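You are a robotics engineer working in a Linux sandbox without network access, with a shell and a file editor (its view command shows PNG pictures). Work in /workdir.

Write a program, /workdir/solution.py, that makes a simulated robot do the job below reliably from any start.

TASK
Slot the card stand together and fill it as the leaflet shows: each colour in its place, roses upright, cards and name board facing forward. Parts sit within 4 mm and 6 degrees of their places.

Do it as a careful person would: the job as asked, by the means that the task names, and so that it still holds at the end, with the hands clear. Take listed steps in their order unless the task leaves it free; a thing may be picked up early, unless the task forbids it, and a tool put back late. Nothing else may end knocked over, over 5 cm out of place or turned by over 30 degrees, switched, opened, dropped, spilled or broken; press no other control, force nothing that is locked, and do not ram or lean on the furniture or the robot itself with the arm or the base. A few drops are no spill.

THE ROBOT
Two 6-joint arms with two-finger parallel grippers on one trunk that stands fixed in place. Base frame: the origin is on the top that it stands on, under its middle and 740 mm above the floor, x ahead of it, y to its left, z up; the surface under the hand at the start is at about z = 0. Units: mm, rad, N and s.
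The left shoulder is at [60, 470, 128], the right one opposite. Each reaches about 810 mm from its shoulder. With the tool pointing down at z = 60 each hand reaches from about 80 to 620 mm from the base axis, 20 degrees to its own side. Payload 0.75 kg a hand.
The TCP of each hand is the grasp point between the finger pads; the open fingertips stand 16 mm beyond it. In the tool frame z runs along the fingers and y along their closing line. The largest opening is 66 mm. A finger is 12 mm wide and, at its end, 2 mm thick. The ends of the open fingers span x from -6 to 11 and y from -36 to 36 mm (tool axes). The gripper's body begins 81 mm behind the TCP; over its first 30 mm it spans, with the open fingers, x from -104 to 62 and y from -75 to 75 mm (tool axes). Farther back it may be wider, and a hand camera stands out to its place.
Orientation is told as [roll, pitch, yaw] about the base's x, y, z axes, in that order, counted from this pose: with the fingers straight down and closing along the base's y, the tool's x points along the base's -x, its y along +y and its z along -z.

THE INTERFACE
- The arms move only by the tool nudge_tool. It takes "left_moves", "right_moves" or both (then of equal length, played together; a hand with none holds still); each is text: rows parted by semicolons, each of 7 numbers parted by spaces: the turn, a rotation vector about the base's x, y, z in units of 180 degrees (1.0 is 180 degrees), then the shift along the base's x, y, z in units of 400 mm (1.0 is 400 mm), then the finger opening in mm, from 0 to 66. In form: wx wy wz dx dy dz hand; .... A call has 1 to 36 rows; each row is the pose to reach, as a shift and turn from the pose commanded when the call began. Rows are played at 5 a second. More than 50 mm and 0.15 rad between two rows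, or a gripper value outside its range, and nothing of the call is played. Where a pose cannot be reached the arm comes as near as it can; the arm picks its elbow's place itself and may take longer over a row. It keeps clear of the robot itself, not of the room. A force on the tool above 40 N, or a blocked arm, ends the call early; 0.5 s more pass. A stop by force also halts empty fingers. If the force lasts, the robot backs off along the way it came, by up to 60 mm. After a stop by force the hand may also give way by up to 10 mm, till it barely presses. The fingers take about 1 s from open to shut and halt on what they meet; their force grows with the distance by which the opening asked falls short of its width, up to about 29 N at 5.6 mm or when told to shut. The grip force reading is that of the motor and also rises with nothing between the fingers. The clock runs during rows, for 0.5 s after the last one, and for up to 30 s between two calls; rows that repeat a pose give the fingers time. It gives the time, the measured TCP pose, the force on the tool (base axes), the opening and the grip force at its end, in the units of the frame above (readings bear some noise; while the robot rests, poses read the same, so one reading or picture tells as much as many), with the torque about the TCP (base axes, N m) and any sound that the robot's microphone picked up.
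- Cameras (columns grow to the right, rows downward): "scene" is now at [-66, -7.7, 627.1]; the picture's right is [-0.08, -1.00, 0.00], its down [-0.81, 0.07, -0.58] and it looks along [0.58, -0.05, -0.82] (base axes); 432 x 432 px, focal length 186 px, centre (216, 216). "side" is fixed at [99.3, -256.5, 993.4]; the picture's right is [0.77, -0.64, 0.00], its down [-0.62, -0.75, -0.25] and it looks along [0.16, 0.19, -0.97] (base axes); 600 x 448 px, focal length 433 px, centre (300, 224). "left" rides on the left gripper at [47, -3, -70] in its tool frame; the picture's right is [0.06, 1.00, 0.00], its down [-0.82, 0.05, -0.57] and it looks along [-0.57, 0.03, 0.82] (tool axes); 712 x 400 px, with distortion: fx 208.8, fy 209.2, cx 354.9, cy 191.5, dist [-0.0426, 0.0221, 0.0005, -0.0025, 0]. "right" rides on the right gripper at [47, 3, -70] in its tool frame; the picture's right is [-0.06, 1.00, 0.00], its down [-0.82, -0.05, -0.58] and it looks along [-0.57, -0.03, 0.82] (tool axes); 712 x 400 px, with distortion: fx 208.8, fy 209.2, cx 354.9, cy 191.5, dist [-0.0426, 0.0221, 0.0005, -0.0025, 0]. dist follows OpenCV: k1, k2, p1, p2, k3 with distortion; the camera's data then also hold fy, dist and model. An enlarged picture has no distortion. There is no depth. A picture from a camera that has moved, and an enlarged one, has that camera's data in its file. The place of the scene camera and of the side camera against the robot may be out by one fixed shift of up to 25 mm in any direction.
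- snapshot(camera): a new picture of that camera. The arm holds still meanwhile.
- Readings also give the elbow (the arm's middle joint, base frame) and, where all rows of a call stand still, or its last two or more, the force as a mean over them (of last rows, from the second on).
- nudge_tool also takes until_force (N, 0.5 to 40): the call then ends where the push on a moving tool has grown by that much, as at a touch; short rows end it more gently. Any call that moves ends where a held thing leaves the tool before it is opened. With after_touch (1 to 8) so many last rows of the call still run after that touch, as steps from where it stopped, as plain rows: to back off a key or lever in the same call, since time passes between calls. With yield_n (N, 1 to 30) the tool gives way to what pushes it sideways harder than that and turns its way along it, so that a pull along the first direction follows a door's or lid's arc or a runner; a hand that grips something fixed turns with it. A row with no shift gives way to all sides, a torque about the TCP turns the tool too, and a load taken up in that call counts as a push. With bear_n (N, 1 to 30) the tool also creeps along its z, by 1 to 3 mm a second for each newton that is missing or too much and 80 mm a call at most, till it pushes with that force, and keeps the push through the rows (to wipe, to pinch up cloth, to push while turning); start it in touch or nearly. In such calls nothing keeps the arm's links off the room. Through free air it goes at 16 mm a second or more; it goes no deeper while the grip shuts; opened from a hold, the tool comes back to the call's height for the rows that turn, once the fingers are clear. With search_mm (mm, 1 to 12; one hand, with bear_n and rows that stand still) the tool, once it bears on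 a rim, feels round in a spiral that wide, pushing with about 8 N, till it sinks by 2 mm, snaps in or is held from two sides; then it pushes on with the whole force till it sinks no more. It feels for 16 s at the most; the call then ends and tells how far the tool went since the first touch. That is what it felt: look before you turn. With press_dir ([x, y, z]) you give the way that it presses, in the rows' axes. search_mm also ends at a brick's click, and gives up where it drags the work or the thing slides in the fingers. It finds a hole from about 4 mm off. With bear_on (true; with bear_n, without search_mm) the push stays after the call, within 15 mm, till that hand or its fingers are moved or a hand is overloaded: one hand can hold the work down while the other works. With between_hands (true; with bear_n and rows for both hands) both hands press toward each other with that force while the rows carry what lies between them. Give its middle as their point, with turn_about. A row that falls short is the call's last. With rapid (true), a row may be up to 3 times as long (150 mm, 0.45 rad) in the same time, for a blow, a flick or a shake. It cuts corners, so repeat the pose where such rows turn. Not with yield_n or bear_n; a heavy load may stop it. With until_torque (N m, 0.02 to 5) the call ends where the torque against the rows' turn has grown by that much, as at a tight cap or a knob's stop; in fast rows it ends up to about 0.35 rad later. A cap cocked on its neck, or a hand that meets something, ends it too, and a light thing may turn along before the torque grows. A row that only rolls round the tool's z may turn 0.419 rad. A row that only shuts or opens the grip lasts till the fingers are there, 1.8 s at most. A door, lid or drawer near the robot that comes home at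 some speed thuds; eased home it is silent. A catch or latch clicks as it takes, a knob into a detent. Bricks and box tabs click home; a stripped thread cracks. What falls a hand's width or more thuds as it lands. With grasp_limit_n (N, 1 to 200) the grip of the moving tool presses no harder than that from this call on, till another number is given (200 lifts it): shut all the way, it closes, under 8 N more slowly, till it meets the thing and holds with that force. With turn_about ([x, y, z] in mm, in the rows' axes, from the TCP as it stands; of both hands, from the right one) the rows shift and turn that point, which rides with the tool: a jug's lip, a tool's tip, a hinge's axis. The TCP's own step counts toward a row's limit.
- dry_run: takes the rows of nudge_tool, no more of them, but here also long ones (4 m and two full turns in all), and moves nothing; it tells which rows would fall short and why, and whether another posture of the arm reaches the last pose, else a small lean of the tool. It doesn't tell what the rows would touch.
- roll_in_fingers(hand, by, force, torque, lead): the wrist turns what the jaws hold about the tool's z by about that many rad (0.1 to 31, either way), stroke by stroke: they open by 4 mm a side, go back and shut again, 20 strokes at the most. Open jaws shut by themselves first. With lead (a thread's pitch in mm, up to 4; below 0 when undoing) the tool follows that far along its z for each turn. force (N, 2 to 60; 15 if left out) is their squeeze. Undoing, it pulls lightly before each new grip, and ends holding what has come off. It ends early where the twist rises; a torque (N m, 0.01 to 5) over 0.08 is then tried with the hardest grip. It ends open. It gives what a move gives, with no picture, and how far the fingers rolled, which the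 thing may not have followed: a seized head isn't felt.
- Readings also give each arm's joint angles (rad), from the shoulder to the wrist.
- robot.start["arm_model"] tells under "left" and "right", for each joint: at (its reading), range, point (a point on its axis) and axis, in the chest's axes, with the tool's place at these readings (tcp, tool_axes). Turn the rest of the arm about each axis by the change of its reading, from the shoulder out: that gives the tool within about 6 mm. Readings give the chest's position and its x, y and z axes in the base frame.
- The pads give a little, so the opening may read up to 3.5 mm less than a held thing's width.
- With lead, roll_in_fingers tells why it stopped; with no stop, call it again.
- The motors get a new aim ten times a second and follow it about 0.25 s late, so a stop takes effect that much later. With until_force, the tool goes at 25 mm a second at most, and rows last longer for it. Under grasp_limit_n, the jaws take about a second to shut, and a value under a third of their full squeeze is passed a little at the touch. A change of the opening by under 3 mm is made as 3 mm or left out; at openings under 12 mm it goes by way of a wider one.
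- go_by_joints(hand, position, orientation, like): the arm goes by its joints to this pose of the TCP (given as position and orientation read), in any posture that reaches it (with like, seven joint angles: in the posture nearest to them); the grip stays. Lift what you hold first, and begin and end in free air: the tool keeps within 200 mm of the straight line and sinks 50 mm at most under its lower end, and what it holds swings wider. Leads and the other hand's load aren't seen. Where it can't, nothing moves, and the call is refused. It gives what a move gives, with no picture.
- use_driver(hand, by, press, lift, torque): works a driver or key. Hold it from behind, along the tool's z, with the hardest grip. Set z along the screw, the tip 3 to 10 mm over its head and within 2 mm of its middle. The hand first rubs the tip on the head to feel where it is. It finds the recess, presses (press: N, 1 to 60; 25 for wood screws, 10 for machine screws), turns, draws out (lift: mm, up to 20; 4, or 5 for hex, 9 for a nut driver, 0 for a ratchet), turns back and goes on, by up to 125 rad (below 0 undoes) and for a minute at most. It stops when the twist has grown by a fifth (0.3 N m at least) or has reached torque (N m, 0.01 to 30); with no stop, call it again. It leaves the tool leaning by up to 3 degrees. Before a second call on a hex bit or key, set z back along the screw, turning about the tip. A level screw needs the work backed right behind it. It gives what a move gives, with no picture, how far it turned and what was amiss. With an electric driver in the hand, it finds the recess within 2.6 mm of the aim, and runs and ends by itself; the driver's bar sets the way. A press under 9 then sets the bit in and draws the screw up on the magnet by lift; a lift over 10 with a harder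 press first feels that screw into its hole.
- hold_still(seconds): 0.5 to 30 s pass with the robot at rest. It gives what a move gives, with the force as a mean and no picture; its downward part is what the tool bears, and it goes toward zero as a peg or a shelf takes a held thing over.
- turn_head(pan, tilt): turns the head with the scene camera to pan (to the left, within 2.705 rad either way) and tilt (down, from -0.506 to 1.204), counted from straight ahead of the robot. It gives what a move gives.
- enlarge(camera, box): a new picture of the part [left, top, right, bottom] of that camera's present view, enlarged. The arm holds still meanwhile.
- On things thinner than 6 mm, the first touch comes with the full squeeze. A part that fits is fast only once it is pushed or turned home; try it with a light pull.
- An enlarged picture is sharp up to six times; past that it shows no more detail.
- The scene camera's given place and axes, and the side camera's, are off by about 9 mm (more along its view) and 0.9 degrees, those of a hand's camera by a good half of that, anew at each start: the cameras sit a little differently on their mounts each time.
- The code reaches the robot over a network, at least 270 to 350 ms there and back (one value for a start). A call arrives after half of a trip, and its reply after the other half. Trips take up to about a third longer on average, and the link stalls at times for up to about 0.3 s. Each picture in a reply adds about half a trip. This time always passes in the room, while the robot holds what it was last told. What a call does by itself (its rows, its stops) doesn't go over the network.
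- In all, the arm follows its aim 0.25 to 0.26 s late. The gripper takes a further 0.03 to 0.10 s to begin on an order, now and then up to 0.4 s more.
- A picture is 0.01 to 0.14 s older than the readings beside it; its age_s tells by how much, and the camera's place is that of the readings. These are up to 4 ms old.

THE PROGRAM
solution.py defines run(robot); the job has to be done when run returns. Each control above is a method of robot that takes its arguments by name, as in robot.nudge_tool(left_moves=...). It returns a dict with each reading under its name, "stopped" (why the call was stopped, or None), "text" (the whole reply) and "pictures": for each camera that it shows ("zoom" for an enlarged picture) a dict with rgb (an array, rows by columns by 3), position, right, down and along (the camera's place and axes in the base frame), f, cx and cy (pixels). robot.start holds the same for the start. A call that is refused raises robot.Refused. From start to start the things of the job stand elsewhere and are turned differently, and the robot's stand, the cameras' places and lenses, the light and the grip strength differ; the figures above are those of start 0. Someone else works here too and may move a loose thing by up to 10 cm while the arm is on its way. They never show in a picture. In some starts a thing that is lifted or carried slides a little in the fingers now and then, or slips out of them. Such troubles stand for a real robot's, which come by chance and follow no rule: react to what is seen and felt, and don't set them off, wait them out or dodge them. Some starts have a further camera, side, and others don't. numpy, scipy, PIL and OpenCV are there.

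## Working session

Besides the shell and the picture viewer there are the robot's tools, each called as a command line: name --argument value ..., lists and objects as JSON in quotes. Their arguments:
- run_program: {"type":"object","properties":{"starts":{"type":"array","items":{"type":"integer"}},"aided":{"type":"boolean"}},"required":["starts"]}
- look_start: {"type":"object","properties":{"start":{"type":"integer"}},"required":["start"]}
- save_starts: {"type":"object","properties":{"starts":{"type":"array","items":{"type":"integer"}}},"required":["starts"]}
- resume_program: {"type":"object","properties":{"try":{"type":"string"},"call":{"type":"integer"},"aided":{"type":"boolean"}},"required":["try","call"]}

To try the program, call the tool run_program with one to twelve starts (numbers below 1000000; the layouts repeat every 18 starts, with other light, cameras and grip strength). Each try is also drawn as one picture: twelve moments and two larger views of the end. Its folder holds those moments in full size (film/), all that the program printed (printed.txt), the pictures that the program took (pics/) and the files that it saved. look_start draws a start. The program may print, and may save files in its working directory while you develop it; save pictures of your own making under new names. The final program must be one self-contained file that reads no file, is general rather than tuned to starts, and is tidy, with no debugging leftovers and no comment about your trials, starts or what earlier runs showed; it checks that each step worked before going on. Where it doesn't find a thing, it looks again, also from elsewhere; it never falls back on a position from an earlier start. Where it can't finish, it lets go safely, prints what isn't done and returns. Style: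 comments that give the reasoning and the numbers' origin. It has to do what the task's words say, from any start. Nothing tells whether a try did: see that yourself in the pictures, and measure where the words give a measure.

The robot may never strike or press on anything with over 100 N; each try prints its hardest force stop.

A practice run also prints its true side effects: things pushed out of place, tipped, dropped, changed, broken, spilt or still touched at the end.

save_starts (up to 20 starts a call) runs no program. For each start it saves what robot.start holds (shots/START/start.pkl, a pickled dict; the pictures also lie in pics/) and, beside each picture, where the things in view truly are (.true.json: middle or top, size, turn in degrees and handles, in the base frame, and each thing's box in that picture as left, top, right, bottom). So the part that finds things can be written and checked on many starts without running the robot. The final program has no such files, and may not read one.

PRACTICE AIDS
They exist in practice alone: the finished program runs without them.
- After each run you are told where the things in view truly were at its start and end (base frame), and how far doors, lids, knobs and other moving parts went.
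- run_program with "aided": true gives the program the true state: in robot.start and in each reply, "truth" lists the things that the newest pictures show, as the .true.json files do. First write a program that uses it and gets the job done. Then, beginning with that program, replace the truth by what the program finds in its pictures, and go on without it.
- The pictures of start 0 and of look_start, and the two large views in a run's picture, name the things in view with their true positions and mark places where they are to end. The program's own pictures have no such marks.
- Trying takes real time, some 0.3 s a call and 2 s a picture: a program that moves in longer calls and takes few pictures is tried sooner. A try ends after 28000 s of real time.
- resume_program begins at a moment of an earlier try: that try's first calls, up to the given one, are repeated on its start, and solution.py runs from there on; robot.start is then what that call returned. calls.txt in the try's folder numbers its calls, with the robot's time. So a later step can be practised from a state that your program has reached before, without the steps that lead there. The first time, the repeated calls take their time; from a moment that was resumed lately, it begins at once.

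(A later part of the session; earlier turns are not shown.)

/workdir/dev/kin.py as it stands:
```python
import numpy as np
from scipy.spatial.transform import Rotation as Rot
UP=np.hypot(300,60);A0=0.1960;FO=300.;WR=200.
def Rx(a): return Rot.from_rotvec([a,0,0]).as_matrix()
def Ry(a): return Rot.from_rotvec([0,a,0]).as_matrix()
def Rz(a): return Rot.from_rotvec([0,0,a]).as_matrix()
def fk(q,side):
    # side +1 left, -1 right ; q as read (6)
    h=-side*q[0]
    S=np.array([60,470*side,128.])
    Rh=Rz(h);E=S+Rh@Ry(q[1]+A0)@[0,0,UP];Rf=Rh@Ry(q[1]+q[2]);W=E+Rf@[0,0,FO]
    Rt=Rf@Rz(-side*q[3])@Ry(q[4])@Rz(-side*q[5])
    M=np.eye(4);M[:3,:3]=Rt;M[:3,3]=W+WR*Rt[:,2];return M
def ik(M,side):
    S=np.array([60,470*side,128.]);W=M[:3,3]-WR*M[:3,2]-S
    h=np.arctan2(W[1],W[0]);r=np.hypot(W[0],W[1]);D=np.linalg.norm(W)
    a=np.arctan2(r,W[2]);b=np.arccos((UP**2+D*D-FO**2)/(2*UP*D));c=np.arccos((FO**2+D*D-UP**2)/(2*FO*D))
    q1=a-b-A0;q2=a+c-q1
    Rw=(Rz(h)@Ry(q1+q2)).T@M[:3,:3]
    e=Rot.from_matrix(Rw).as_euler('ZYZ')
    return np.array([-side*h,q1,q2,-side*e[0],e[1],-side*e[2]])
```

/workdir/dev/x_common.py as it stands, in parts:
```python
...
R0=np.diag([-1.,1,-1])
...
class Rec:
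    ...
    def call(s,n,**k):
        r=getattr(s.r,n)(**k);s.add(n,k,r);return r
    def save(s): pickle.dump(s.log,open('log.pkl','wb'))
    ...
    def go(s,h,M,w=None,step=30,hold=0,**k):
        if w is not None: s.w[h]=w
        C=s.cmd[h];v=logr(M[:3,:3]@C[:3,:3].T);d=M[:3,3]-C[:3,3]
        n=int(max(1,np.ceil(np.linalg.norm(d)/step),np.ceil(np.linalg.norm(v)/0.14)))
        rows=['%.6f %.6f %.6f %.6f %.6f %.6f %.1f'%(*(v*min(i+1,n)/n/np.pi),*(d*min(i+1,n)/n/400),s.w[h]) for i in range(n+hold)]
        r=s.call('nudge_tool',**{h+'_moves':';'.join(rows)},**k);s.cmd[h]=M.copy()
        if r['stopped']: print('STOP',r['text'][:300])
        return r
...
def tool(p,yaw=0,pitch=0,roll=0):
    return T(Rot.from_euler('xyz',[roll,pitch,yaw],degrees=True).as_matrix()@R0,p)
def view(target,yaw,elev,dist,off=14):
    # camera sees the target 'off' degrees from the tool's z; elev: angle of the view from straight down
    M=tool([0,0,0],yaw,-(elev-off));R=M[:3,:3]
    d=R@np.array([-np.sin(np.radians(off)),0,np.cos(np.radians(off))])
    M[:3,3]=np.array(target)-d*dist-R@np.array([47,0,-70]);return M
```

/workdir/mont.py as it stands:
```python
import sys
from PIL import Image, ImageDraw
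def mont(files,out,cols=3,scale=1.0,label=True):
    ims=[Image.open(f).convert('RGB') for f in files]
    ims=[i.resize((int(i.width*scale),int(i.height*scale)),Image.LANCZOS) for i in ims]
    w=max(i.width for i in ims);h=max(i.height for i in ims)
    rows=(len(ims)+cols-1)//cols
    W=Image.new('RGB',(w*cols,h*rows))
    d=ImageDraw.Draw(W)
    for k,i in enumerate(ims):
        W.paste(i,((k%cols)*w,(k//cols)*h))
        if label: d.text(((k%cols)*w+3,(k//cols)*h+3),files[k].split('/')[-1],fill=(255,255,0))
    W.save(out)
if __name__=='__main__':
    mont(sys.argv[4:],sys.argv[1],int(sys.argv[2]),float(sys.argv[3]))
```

View /workdir/pics/b.png

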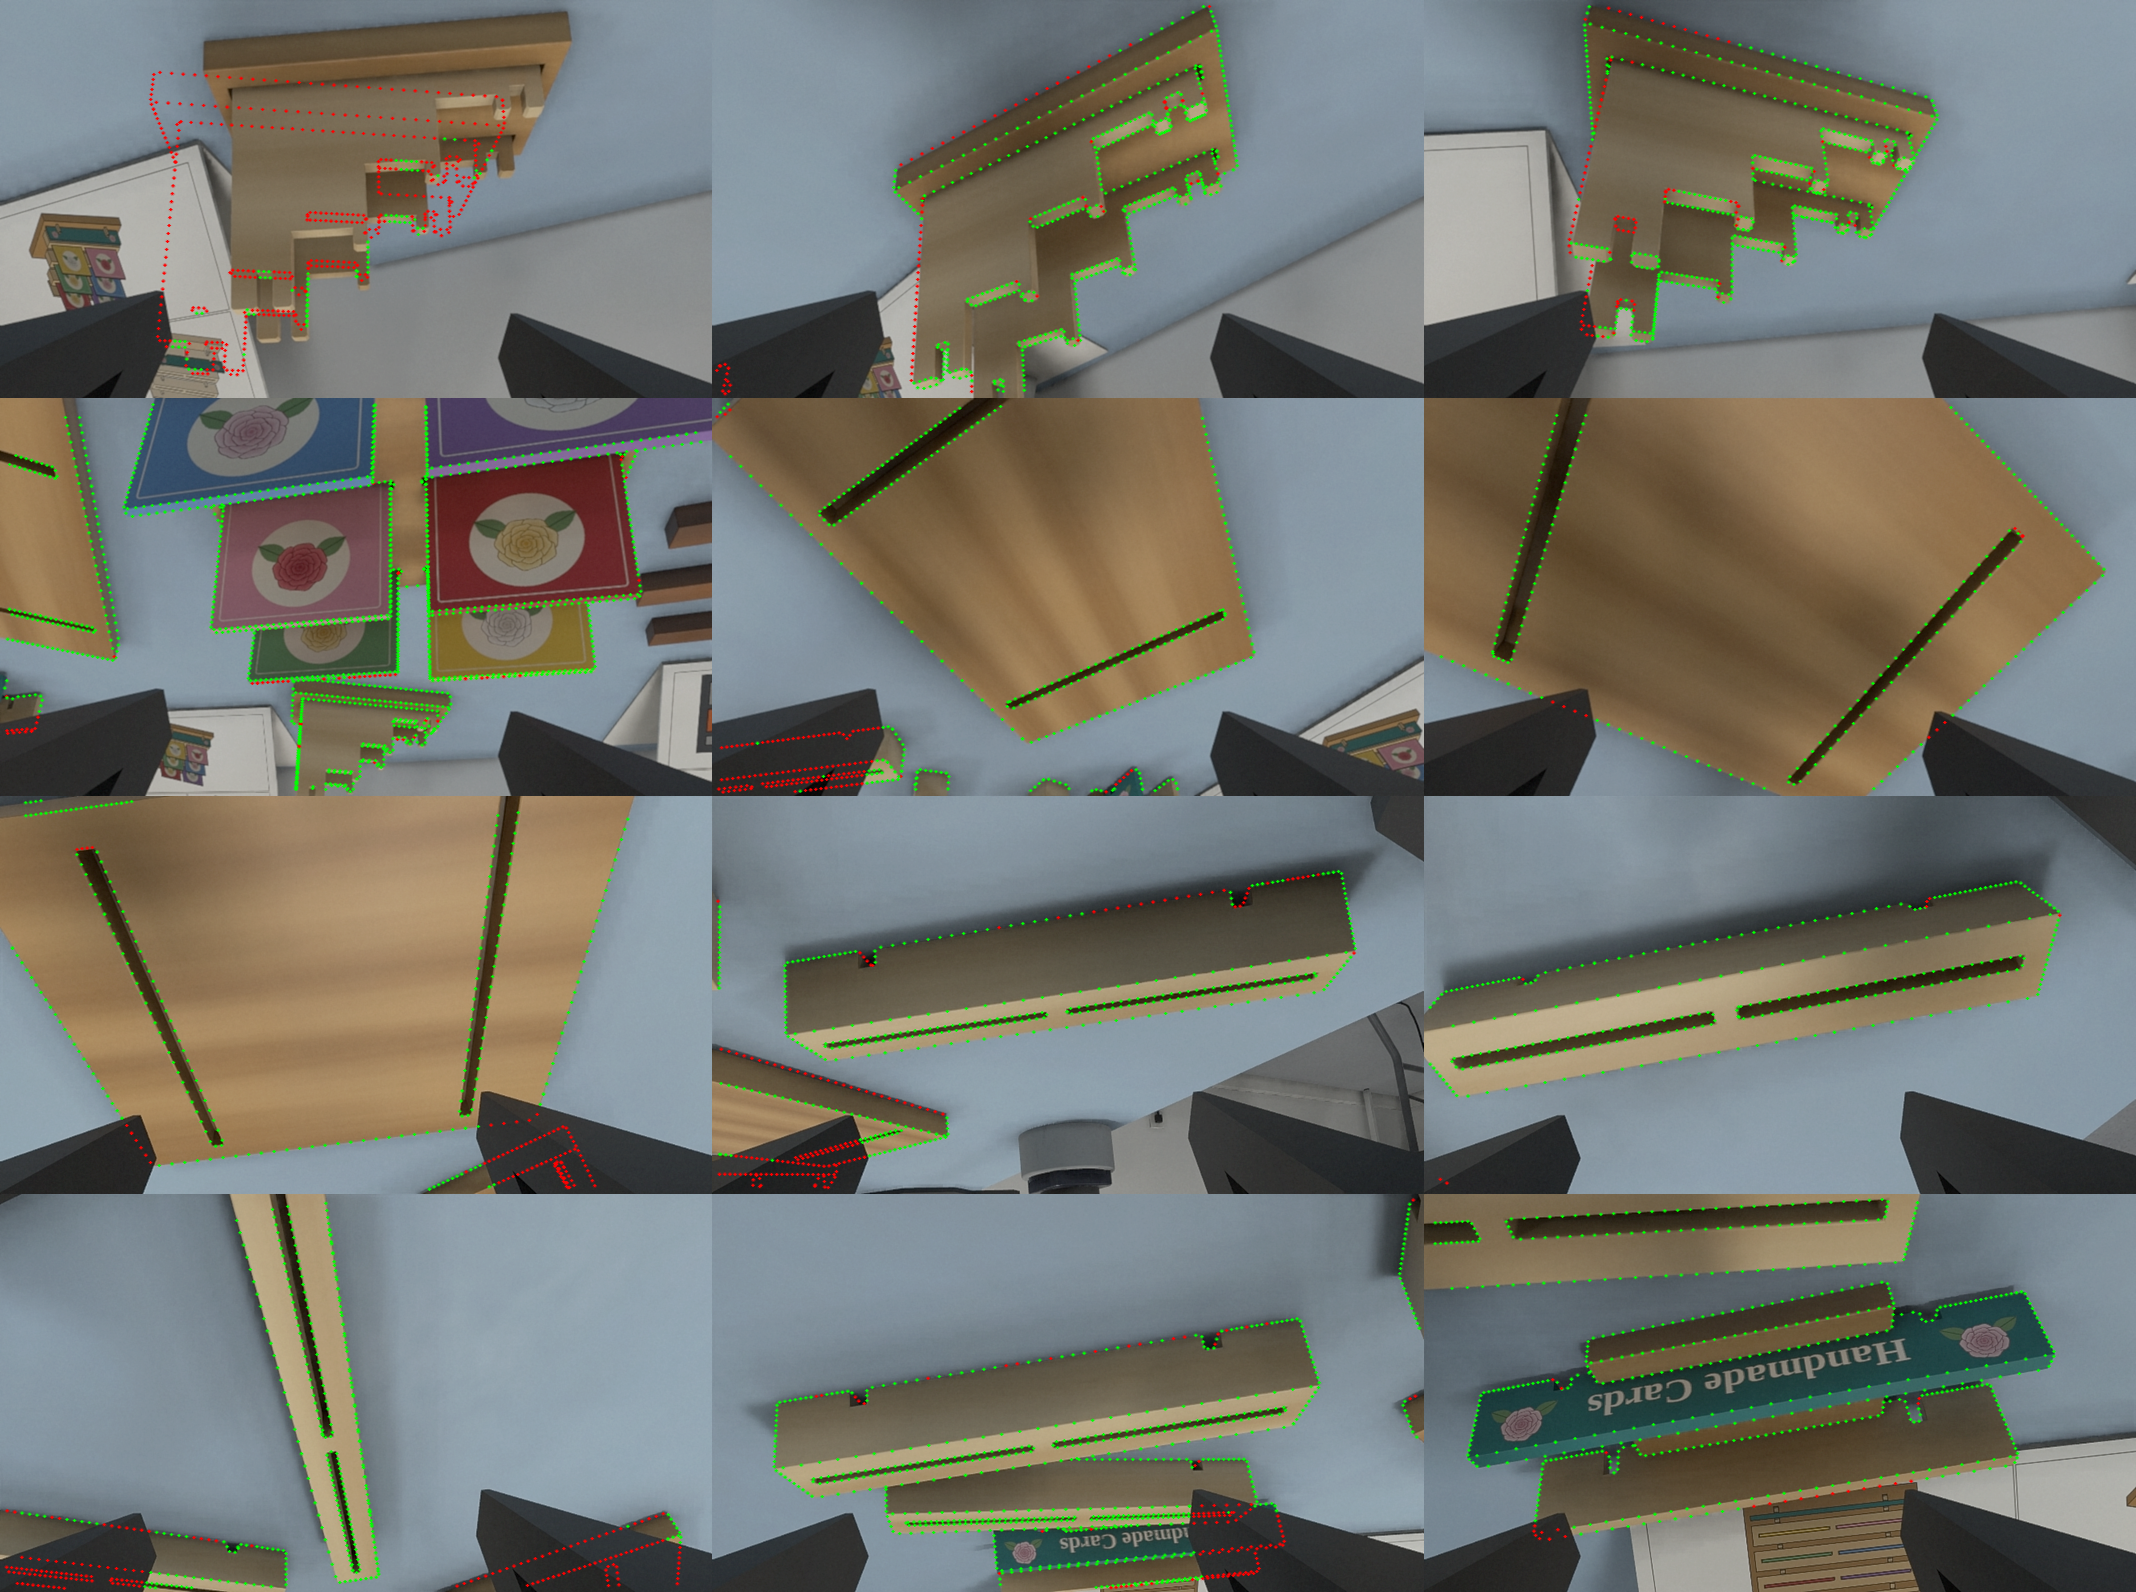

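```bash
cd /workdir && cat > dev/x4.py <<'EOF'
def run(robot):
    s=Rec(robot)
    for h in s.cmd: s.cmd[h][:3,:3]=R0
    th={t['name']:t for t in robot.start['truth']}
    s.go('left',tool([300,520,330]));s.go('right',tool([300,-520,330]))
    sc=robot.start['pictures']['scene'];C=sc['position']
    def box(P,n):
        d=P-C;u=sc['cx']+sc['f']*d@sc['right']/(d@sc['along']);w=sc['cy']+sc['f']*d@sc['down']/(d@sc['along']);return [int(u-n),int(w-n),int(u+n),int(w+n)]
    for P in ([260,240,30],[520,200,40],[260,-20,20],[400,-280,20],[200,-280,20]): s.call('enlarge',camera='scene',box=box(np.array(P,float),48))
    s.call('snapshot',camera='scene')
    rng=np.random.default_rng(1);b=np.array(th['card stand base']['centre'])
    for h,side in(('left',1),('right',-1)):
        n=0
        while n<22:
            tg=b+[0,0,10] if n%2 else np.array([rng.uniform(200,400),side*rng.uniform(150,300),20])
            head=np.degrees(np.arctan2(tg[1]-470*side,tg[0]-60))
            M=view(tg,head+rng.uniform(-100,100),rng.uniform(0,45),rng.uniform(220,300));q=ik(M,side)
            if np.isnan(q).any() or q[2]<.6 or q[2]>2.6 or abs(q[3])>1.2 or abs(q[5])>2.4 or q[4]<.4 or q[4]>2.1 or M[2,3]<165 or M[0,3]<130 or M[0,3]>430: continue
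            s.go(h,M);s.call('enlarge',camera=h,box=[0,0,712,400]);n+=1
        M=view(b+[0,0,10],-50*side,20,230);s.go(h,M)
        for d in [(0,0,0),(4,0,0),(-4,0,0),(0,6,0),(0,-6,0),(0,0,6),(0,0,-6),(2,2,0),(-2,-2,2),(0,0,-25),(0,0,25),(20,0,0),(0,20,0)]:
            M=M.copy();M[:3,3]+=d;s.go(h,M);s.call('enlarge',camera=h,box=[140,0,572,243])
        s.go(h,tool([300,520*side,330]))
        for w in(30,6,66): s.go(h,s.cmd[h],w=w,hold=5);s.call('enlarge',camera=h,box=[178,90,534,290])
    for yaw in(90,):
        M=tool([260,-20,260],yaw,-20);s.go('right',M)
        s.call('enlarge',camera='scene',box=box(M[:3,3]-100*M[:3,2],75));s.call('enlarge',camera='scene',box=box(M[:3,3]-35*M[:3,2],36))
        s.go('left',tool([280,230,330],-90,-55));s.call('enlarge',camera='left',box=[140,0,572,243])
        M=tool([260,-40,230],5,0);s.go('right',M,w=6,hold=3);s.call('enlarge',camera='left',box=[140,0,572,243])
        s.go('left',tool([280,200,290],-90,-70));s.call('enlarge',camera='left',box=[100,0,612,288])
    s.save()
EOF
cat dev/x_common.py dev/kin.py dev/x4.py > solution.py
```

```text
(no output)
```

run_program --starts '[0,3,9]' --aided true

```text
start 0: the program crashed; ended at 13 s after 10 calls; force stops 0; side effects: none; picture: runs/007_start0/film.png
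truly, at the start (base frame, mm): card stand base middle [277.0, -34.0, 10.0], turned -33.0 degrees; stepped side panel middle [539.0, 177.0, 64.0], turned 160.0 degrees; stepped side panel middle [580.0, 161.0, 64.0], turned 160.0 degrees; card ledge middle [160.0, -278.0, 15.0], turned -145.0 degrees; card ledge middle [299.0, -355.0, 15.0], turned -81.0 degrees; card ledge middle [376.0, -329.0, 15.0], turned -97.0 degrees; name board middle [440.0, -278.0, 21.0], turned -89.0 degrees; back rail middle [482.0, -278.0, 25.0], turned -89.0 degrees; greeting card middle [294.0, 184.0, 50.0], turned -93.0 degrees; greeting card middle [359.0, 289.0, 50.0], turned -93.0 degrees; greeting card middle [229.0, 187.0, 50.0], turned -93.0 degrees; greeting card middle [349.0, 181.0, 50.0], turned -93.0 degrees; greeting card middle [234.0, 295.0, 50.0], turned -93.0 degrees; greeting card middle [299.0, 292.0, 50.0], turned -93.0 degrees; wide slotted block middle [294.0, 238.0, 10.0], turned -93.0 degrees; short slotted block middle [559.0, 169.0, 8.0], turned -110.0 degrees
truly, at the end (base frame, mm): card stand base middle [277.0, -34.0, 10.0], turned -33.0 degrees; stepped side panel middle [539.0, 177.0, 64.0], turned 160.0 degrees; stepped side panel middle [580.0, 161.0, 64.0], turned 160.0 degrees; card ledge middle [160.0, -278.0, 15.0], turned -145.0 degrees; card ledge middle [299.0, -355.0, 15.0], turned -81.0 degrees; card ledge middle [376.0, -329.0, 15.0], turned -97.0 degrees; name board middle [440.0, -278.0, 21.0], turned -89.0 degrees; back rail middle [482.0, -278.0, 25.0], turned -89.0 degrees; greeting card middle [294.0, 184.0, 50.0], turned -93.0 degrees; greeting card middle [359.0, 289.0, 50.0], turned -93.0 degrees; greeting card middle [229.0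, 187.0, 50.0], turned -93.0 degrees; greeting card middle [349.0, 181.0, 50.0], turned -93.0 degrees; greeting card middle [234.0, 295.0, 50.0], turned -93.0 degrees; greeting card middle [299.0, 292.0, 50.0], turned -93.0 degrees; wide slotted block middle [294.0, 238.0, 10.0], turned -93.0 degrees; short locking wedge middle [294.0, 400.0, 11.0], turned -90.0 degrees
solution.py:54: RuntimeWarning: invalid value encountered in arccos
  a=np.arctan2(r,W[2]);b=np.arccos((UP**2+D*D-FO**2)/(2*UP*D));c=np.arccos((FO**2+D*D-UP**2)/(2*FO*D))
  r = _umath_linalg.det(a, signature=signature)
Traceback (most recent call last):
  File "solution.py", line 75, in run
    M=view(tg,head+rng.uniform(-100,100),rng.uniform(0,45),rng.uniform(220,300));q=ik(M,side)
                                                                                   ~~^^^^^^^^
  File "solution.py", line 57, in ik
    e=Rot.from_matrix(Rw).as_euler('ZYZ')
      ~~~~~~~~~~~~~~~^^^^
  File "scipy/spatial/transform/_rotation.pyx", line 1159, in scipy.spatial.transform._rotation.Rotation.from_matrix
numpy.linalg.LinAlgError: SVD did not converge

start 3: the program crashed; ended at 14 s after 10 calls; force stops 0; side effects: none; picture: runs/007_start3/film.png
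truly, at the start (base frame, mm): card stand base middle [193.0, -29.0, 10.0], turned -1.0 degrees; stepped side panel middle [566.0, 188.0, 64.0], turned -157.0 degrees; stepped side panel middle [606.0, 205.0, 64.0], turned -157.0 degrees; card ledge middle [184.0, -285.0, 15.0], turned -128.0 degrees; card ledge middle [305.0, -261.0, 15.0], turned 80.0 degrees; card ledge middle [375.0, -250.0, 15.0], turned -91.0 degrees; name board middle [425.0, -248.0, 21.0], turned -97.0 degrees; back rail middle [467.0, -253.0, 25.0], turned -97.0 degrees; greeting card middle [295.0, 156.0, 50.0], turned -91.0 degrees; greeting card middle [357.0, 263.0, 50.0], turned -91.0 degrees; greeting card middle [231.0, 157.0, 50.0], turned -91.0 degrees; greeting card middle [351.0, 156.0, 50.0], turned -91.0 degrees; greeting card middle [232.0, 265.0, 50.0], turned -91.0 degrees; greeting card middle [297.0, 264.0, 50.0], turned -91.0 degrees; low slotted block middle [446.0, -251.0, 7.0], turned -97.0 degrees; wide slotted block middle [294.0, 210.0, 10.0], turned -91.0 degrees
truly, at the end (base frame, mm): card stand base middle [193.0, -29.0, 10.0], turned -1.0 degrees; stepped side panel middle [566.0, 188.0, 64.0], turned -157.0 degrees; stepped side panel middle [606.0, 205.0, 64.0], turned -157.0 degrees; card ledge middle [184.0, -285.0, 15.0], turned -128.0 degrees; card ledge middle [305.0, -261.0, 15.0], turned 80.0 degrees; card ledge middle [375.0, -250.0, 15.0], turned -91.0 degrees; name board middle [425.0, -248.0, 21.0], turned -97.0 degrees; back rail middle [467.0, -253.0, 25.0], turned -97.0 degrees; greeting card middle [295.0, 156.0, 50.0], turned -91.0 degrees; greeting card middle [357.0, 263.0, 50.0], turned -91.0 degrees; greeting card middle [231.0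, 157.0, 50.0], turned -91.0 degrees; greeting card middle [351.0, 156.0, 50.0], turned -91.0 degrees; greeting card middle [232.0, 265.0, 50.0], turned -91.0 degrees; greeting card middle [297.0, 264.0, 50.0], turned -91.0 degrees; wide slotted block middle [294.0, 210.0, 10.0], turned -91.0 degrees; short locking wedge middle [294.0, 500.0, 11.0], turned -90.0 degrees
solution.py:54: RuntimeWarning: invalid value encountered in arccos
  a=np.arctan2(r,W[2]);b=np.arccos((UP**2+D*D-FO**2)/(2*UP*D));c=np.arccos((FO**2+D*D-UP**2)/(2*FO*D))
  r = _umath_linalg.det(a, signature=signature)
Traceback (most recent call last):
  File "solution.py", line 75, in run
    M=view(tg,head+rng.uniform(-100,100),rng.uniform(0,45),rng.uniform(220,300));q=ik(M,side)
                                                                                   ~~^^^^^^^^
  File "solution.py", line 57, in ik
    e=Rot.from_matrix(Rw).as_euler('ZYZ')
      ~~~~~~~~~~~~~~~^^^^
  File "scipy/spatial/transform/_rotation.pyx", line 1159, in scipy.spatial.transform._rotation.Rotation.from_matrix
numpy.linalg.LinAlgError: SVD did not converge

start 9: the program crashed; ended at 14 s after 10 calls; force stops 0; side effects: none; picture: runs/007_start9/film.png
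truly, at the start (base frame, mm): card stand base middle [274.0, -32.0, 10.0], turned 175.0 degrees; stepped side panel middle [525.0, 195.0, 64.0], turned -166.0 degrees; stepped side panel middle [568.0, 206.0, 64.0], turned -166.0 degrees; card ledge middle [127.0, -243.0, 15.0], turned 90.0 degrees; card ledge middle [298.0, -276.0, 15.0], turned -84.0 degrees; card ledge middle [387.0, -264.0, 15.0], turned -84.0 degrees; name board middle [448.0, -272.0, 21.0], turned -83.0 degrees; back rail middle [490.0, -266.0, 25.0], turned -83.0 degrees; greeting card middle [246.0, 208.0, 50.0], turned -63.0 degrees; greeting card middle [252.0, 332.0, 50.0], turned -63.0 degrees; greeting card middle [188.0, 179.0, 50.0], turned -63.0 degrees; greeting card middle [296.0, 233.0, 50.0], turned -63.0 degrees; greeting card middle [140.0, 276.0, 50.0], turned -63.0 degrees; greeting card middle [198.0, 305.0, 50.0], turned -63.0 degrees; wide slotted block middle [220.0, 255.0, 10.0], turned -63.0 degrees; short slotted block middle [547.0, 201.0, 8.0], turned -76.0 degrees
truly, at the end (base frame, mm): card stand base middle [274.0, -32.0, 10.0], turned 175.0 degrees; stepped side panel middle [525.0, 195.0, 64.0], turned -166.0 degrees; stepped side panel middle [568.0, 206.0, 64.0], turned -166.0 degrees; card ledge middle [127.0, -243.0, 15.0], turned 90.0 degrees; card ledge middle [298.0, -276.0, 15.0], turned -84.0 degrees; card ledge middle [387.0, -264.0, 15.0], turned -84.0 degrees; name board middle [448.0, -272.0, 21.0], turned -83.0 degrees; back rail middle [490.0, -266.0, 25.0], turned -83.0 degrees; greeting card middle [246.0, 208.0, 50.0], turned -63.0 degrees; greeting card middle [252.0, 332.0, 50.0], turned -63.0 degrees; greeting card middle [188.0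, 179.0, 50.0], turned -63.0 degrees; greeting card middle [296.0, 233.0, 50.0], turned -63.0 degrees; greeting card middle [140.0, 276.0, 50.0], turned -63.0 degrees; greeting card middle [198.0, 305.0, 50.0], turned -63.0 degrees; wide slotted block middle [220.0, 255.0, 10.0], turned -63.0 degrees; short locking wedge middle [294.0, 450.0, 11.0], turned -90.0 degrees
solution.py:54: RuntimeWarning: invalid value encountered in arccos
  a=np.arctan2(r,W[2]);b=np.arccos((UP**2+D*D-FO**2)/(2*UP*D));c=np.arccos((FO**2+D*D-UP**2)/(2*FO*D))
  r = _umath_linalg.det(a, signature=signature)
Traceback (most recent call last):
  File "solution.py", line 75, in run
    M=view(tg,head+rng.uniform(-100,100),rng.uniform(0,45),rng.uniform(220,300));q=ik(M,side)
                                                                                   ~~^^^^^^^^
  File "solution.py", line 57, in ik
    e=Rot.from_matrix(Rw).as_euler('ZYZ')
      ~~~~~~~~~~~~~~~^^^^
  File "scipy/spatial/transform/_rotation.pyx", line 1159, in scipy.spatial.transform._rotation.Rotation.from_matrix
numpy.linalg.LinAlgError: SVD did not converge
```

```bash
cd /workdir; D=runs/007_start0; python3 mont.py pics/a.png 3 1 $(ls $D/pics/*_zoom.png | tail -5)
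```

```text
(no output)
```

View /workdir/pics/a.png

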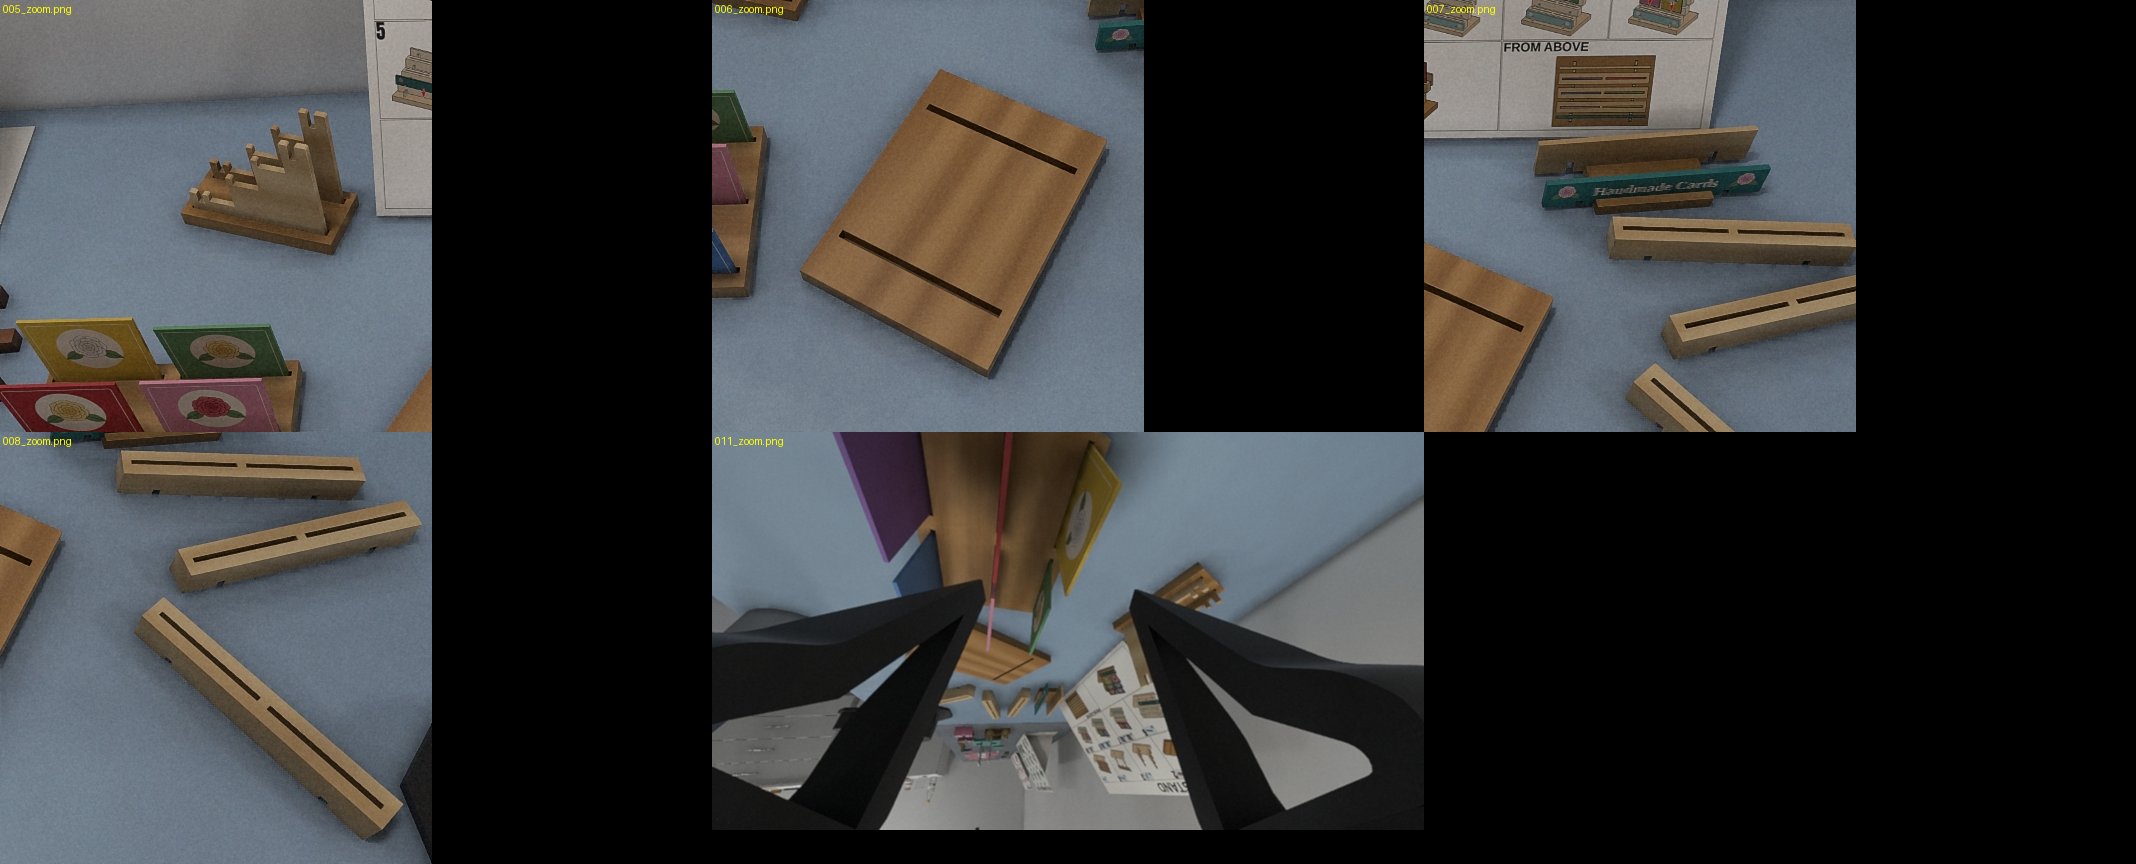

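```bash
cd /workdir && ls && ls dev runs && cat dev/kin.py && cat dev/x_common.py && cat dev/x4.py
```

```text
dev
dump.py
mont.py
pics
runs
shots
solution.py
start0
dev:
an1.py
an2.py
an3.py
an4.py
dbg.py
kin.py
p1_geom.py
p2_parts.py
p3_vision.py
rect.py
run.sh
t1.py
x1.py
x2.py
x3.py
x4.py
x_common.py

runs:
002_start1
003_start0
004_start0
005_start0
005_start1
005_start2
006_start4
007_start0
007_start3
007_start9
import numpy as np
from scipy.spatial.transform import Rotation as Rot
UP=np.hypot(300,60);A0=0.1960;FO=300.;WR=200.
def Rx(a): return Rot.from_rotvec([a,0,0]).as_matrix()
def Ry(a): return Rot.from_rotvec([0,a,0]).as_matrix()
def Rz(a): return Rot.from_rotvec([0,0,a]).as_matrix()
def fk(q,side):
    # side +1 left, -1 right ; q as read (6)
    h=-side*q[0]
    S=np.array([60,470*side,128.])
    Rh=Rz(h);E=S+Rh@Ry(q[1]+A0)@[0,0,UP];Rf=Rh@Ry(q[1]+q[2]);W=E+Rf@[0,0,FO]
    Rt=Rf@Rz(-side*q[3])@Ry(q[4])@Rz(-side*q[5])
    M=np.eye(4);M[:3,:3]=Rt;M[:3,3]=W+WR*Rt[:,2];return M
def ik(M,side):
    S=np.array([60,470*side,128.]);W=M[:3,3]-WR*M[:3,2]-S
    h=np.arctan2(W[1],W[0]);r=np.hypot(W[0],W[1]);D=np.linalg.norm(W)
    a=np.arctan2(r,W[2]);b=np.arccos((UP**2+D*D-FO**2)/(2*UP*D));c=np.arccos((FO**2+D*D-UP**2)/(2*FO*D))
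    q1=a-b-A0;q2=a+c-q1
    Rw=(Rz(h)@Ry(q1+q2)).T@M[:3,:3]
    e=Rot.from_matrix(Rw).as_euler('ZYZ')
    return np.array([-side*h,q1,q2,-side*e[0],e[1],-side*e[2]])
import numpy as np, cv2, pickle, time, os
from scipy.spatial.transform import Rotation as Rot
R0=np.diag([-1.,1,-1])
def rotv(v): return Rot.from_rotvec(v).as_matrix()
def logr(R): return Rot.from_matrix(R).as_rotvec()
def T(R,p):
    M=np.eye(4);M[:3,:3]=R;M[:3,3]=p;return M
class Rec:
    def __init__(s,robot):
        s.r=robot;s.log=[];s.last=robot.start;s.add('start',{},robot.start)
        s.cmd={h:s.pose(h) for h in('left','right')};s.w={'left':66,'right':66}
    def add(s,n,k,r):
        d=dict(r);d['pictures']={c:{a:(b if a!='rgb' else cv2.imencode('.png',b)[1]) for a,b in p.items()} for c,p in r.get('pictures',{}).items()}
        s.log.append((n,k,d,time.time()))
        if 'left_position' in r: s.last=r
    def call(s,n,**k):
        r=getattr(s.r,n)(**k);s.add(n,k,r);return r
    def save(s): pickle.dump(s.log,open('log.pkl','wb'))
    def pose(s,h): return T(Rot.from_euler('xyz',s.last[h+'_orientation']).as_matrix()@R0,s.last[h+'_position'])
    def go(s,h,M,w=None,step=30,hold=0,**k):
        if w is not None: s.w[h]=w
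        C=s.cmd[h];v=logr(M[:3,:3]@C[:3,:3].T);d=M[:3,3]-C[:3,3]
        n=int(max(1,np.ceil(np.linalg.norm(d)/step),np.ceil(np.linalg.norm(v)/0.14)))
        rows=['%.6f %.6f %.6f %.6f %.6f %.6f %.1f'%(*(v*min(i+1,n)/n/np.pi),*(d*min(i+1,n)/n/400),s.w[h]) for i in range(n+hold)]
        r=s.call('nudge_tool',**{h+'_moves':';'.join(rows)},**k);s.cmd[h]=M.copy()
        if r['stopped']: print('STOP',r['text'][:300])
        return r
    def err(s,h):
        P=s.pose(h);C=s.cmd[h]
        return np.r_[P[:3,3]-C[:3,3],np.degrees(logr(P[:3,:3]@C[:3,:3].T))].round(2)
def tool(p,yaw=0,pitch=0,roll=0):
    return T(Rot.from_euler('xyz',[roll,pitch,yaw],degrees=True).as_matrix()@R0,p)
def view(target,yaw,elev,dist,off=14):
    # camera sees the target 'off' degrees from the tool's z; elev: angle of the view from straight down
    M=tool([0,0,0],yaw,-(elev-off));R=M[:3,:3]
    d=R@np.array([-np.sin(np.radians(off)),0,np.cos(np.radians(off))])
    M[:3,3]=np.array(target)-d*dist-R@np.array([47,0,-70]);return M
def run(robot):
    s=Rec(robot)
    for h in s.cmd: s.cmd[h][:3,:3]=R0
    th={t['name']:t for t in robot.start['truth']}
    s.go('left',tool([300,520,330]));s.go('right',tool([300,-520,330]))
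    sc=robot.start['pictures']['scene'];C=sc['position']
    def box(P,n):
        d=P-C;u=sc['cx']+sc['f']*d@sc['right']/(d@sc['along']);w=sc['cy']+sc['f']*d@sc['down']/(d@sc['along']);return [int(u-n),int(w-n),int(u+n),int(w+n)]
    for P in ([260,240,30],[520,200,40],[260,-20,20],[400,-280,20],[200,-280,20]): s.call('enlarge',camera='scene',box=box(np.array(P,float),48))
    s.call('snapshot',camera='scene')
    rng=np.random.default_rng(1);b=np.array(th['card stand base']['centre'])
    for h,side in(('left',1),('right',-1)):
        n=0
        while n<22:
            tg=b+[0,0,10] if n%2 else np.array([rng.uniform(200,400),side*rng.uniform(150,300),20])
            head=np.degrees(np.arctan2(tg[1]-470*side,tg[0]-60))
            M=view(tg,head+rng.uniform(-100,100),rng.uniform(0,45),rng.uniform(220,300));q=ik(M,side)
            if np.isnan(q).any() or q[2]<.6 or q[2]>2.6 or abs(q[3])>1.2 or abs(q[5])>2.4 or q[4]<.4 or q[4]>2.1 or M[2,3]<165 or M[0,3]<130 or M[0,3]>430: continue
            s.go(h,M);s.call('enlarge',camera=h,box=[0,0,712,400]);n+=1
        M=view(b+[0,0,10],-50*side,20,230);s.go(h,M)
        for d in [(0,0,0),(4,0,0),(-4,0,0),(0,6,0),(0,-6,0),(0,0,6),(0,0,-6),(2,2,0),(-2,-2,2),(0,0,-25),(0,0,25),(20,0,0),(0,20,0)]:
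            M=M.copy();M[:3,3]+=d;s.go(h,M);s.call('enlarge',camera=h,box=[140,0,572,243])
        s.go(h,tool([300,520*side,330]))
        for w in(30,6,66): s.go(h,s.cmd[h],w=w,hold=5);s.call('enlarge',camera=h,box=[178,90,534,290])
    for yaw in(90,):
        M=tool([260,-20,260],yaw,-20);s.go('right',M)
        s.call('enlarge',camera='scene',box=box(M[:3,3]-100*M[:3,2],75));s.call('enlarge',camera='scene',box=box(M[:3,3]-35*M[:3,2],36))
        s.go('left',tool([280,230,330],-90,-55));s.call('enlarge',camera='left',box=[140,0,572,243])
        M=tool([260,-40,230],5,0);s.go('right',M,w=6,hold=3);s.call('enlarge',camera='left',box=[140,0,572,243])
        s.go('left',tool([280,200,290],-90,-70));s.call('enlarge',camera='left',box=[100,0,612,288])
    s.save()
```

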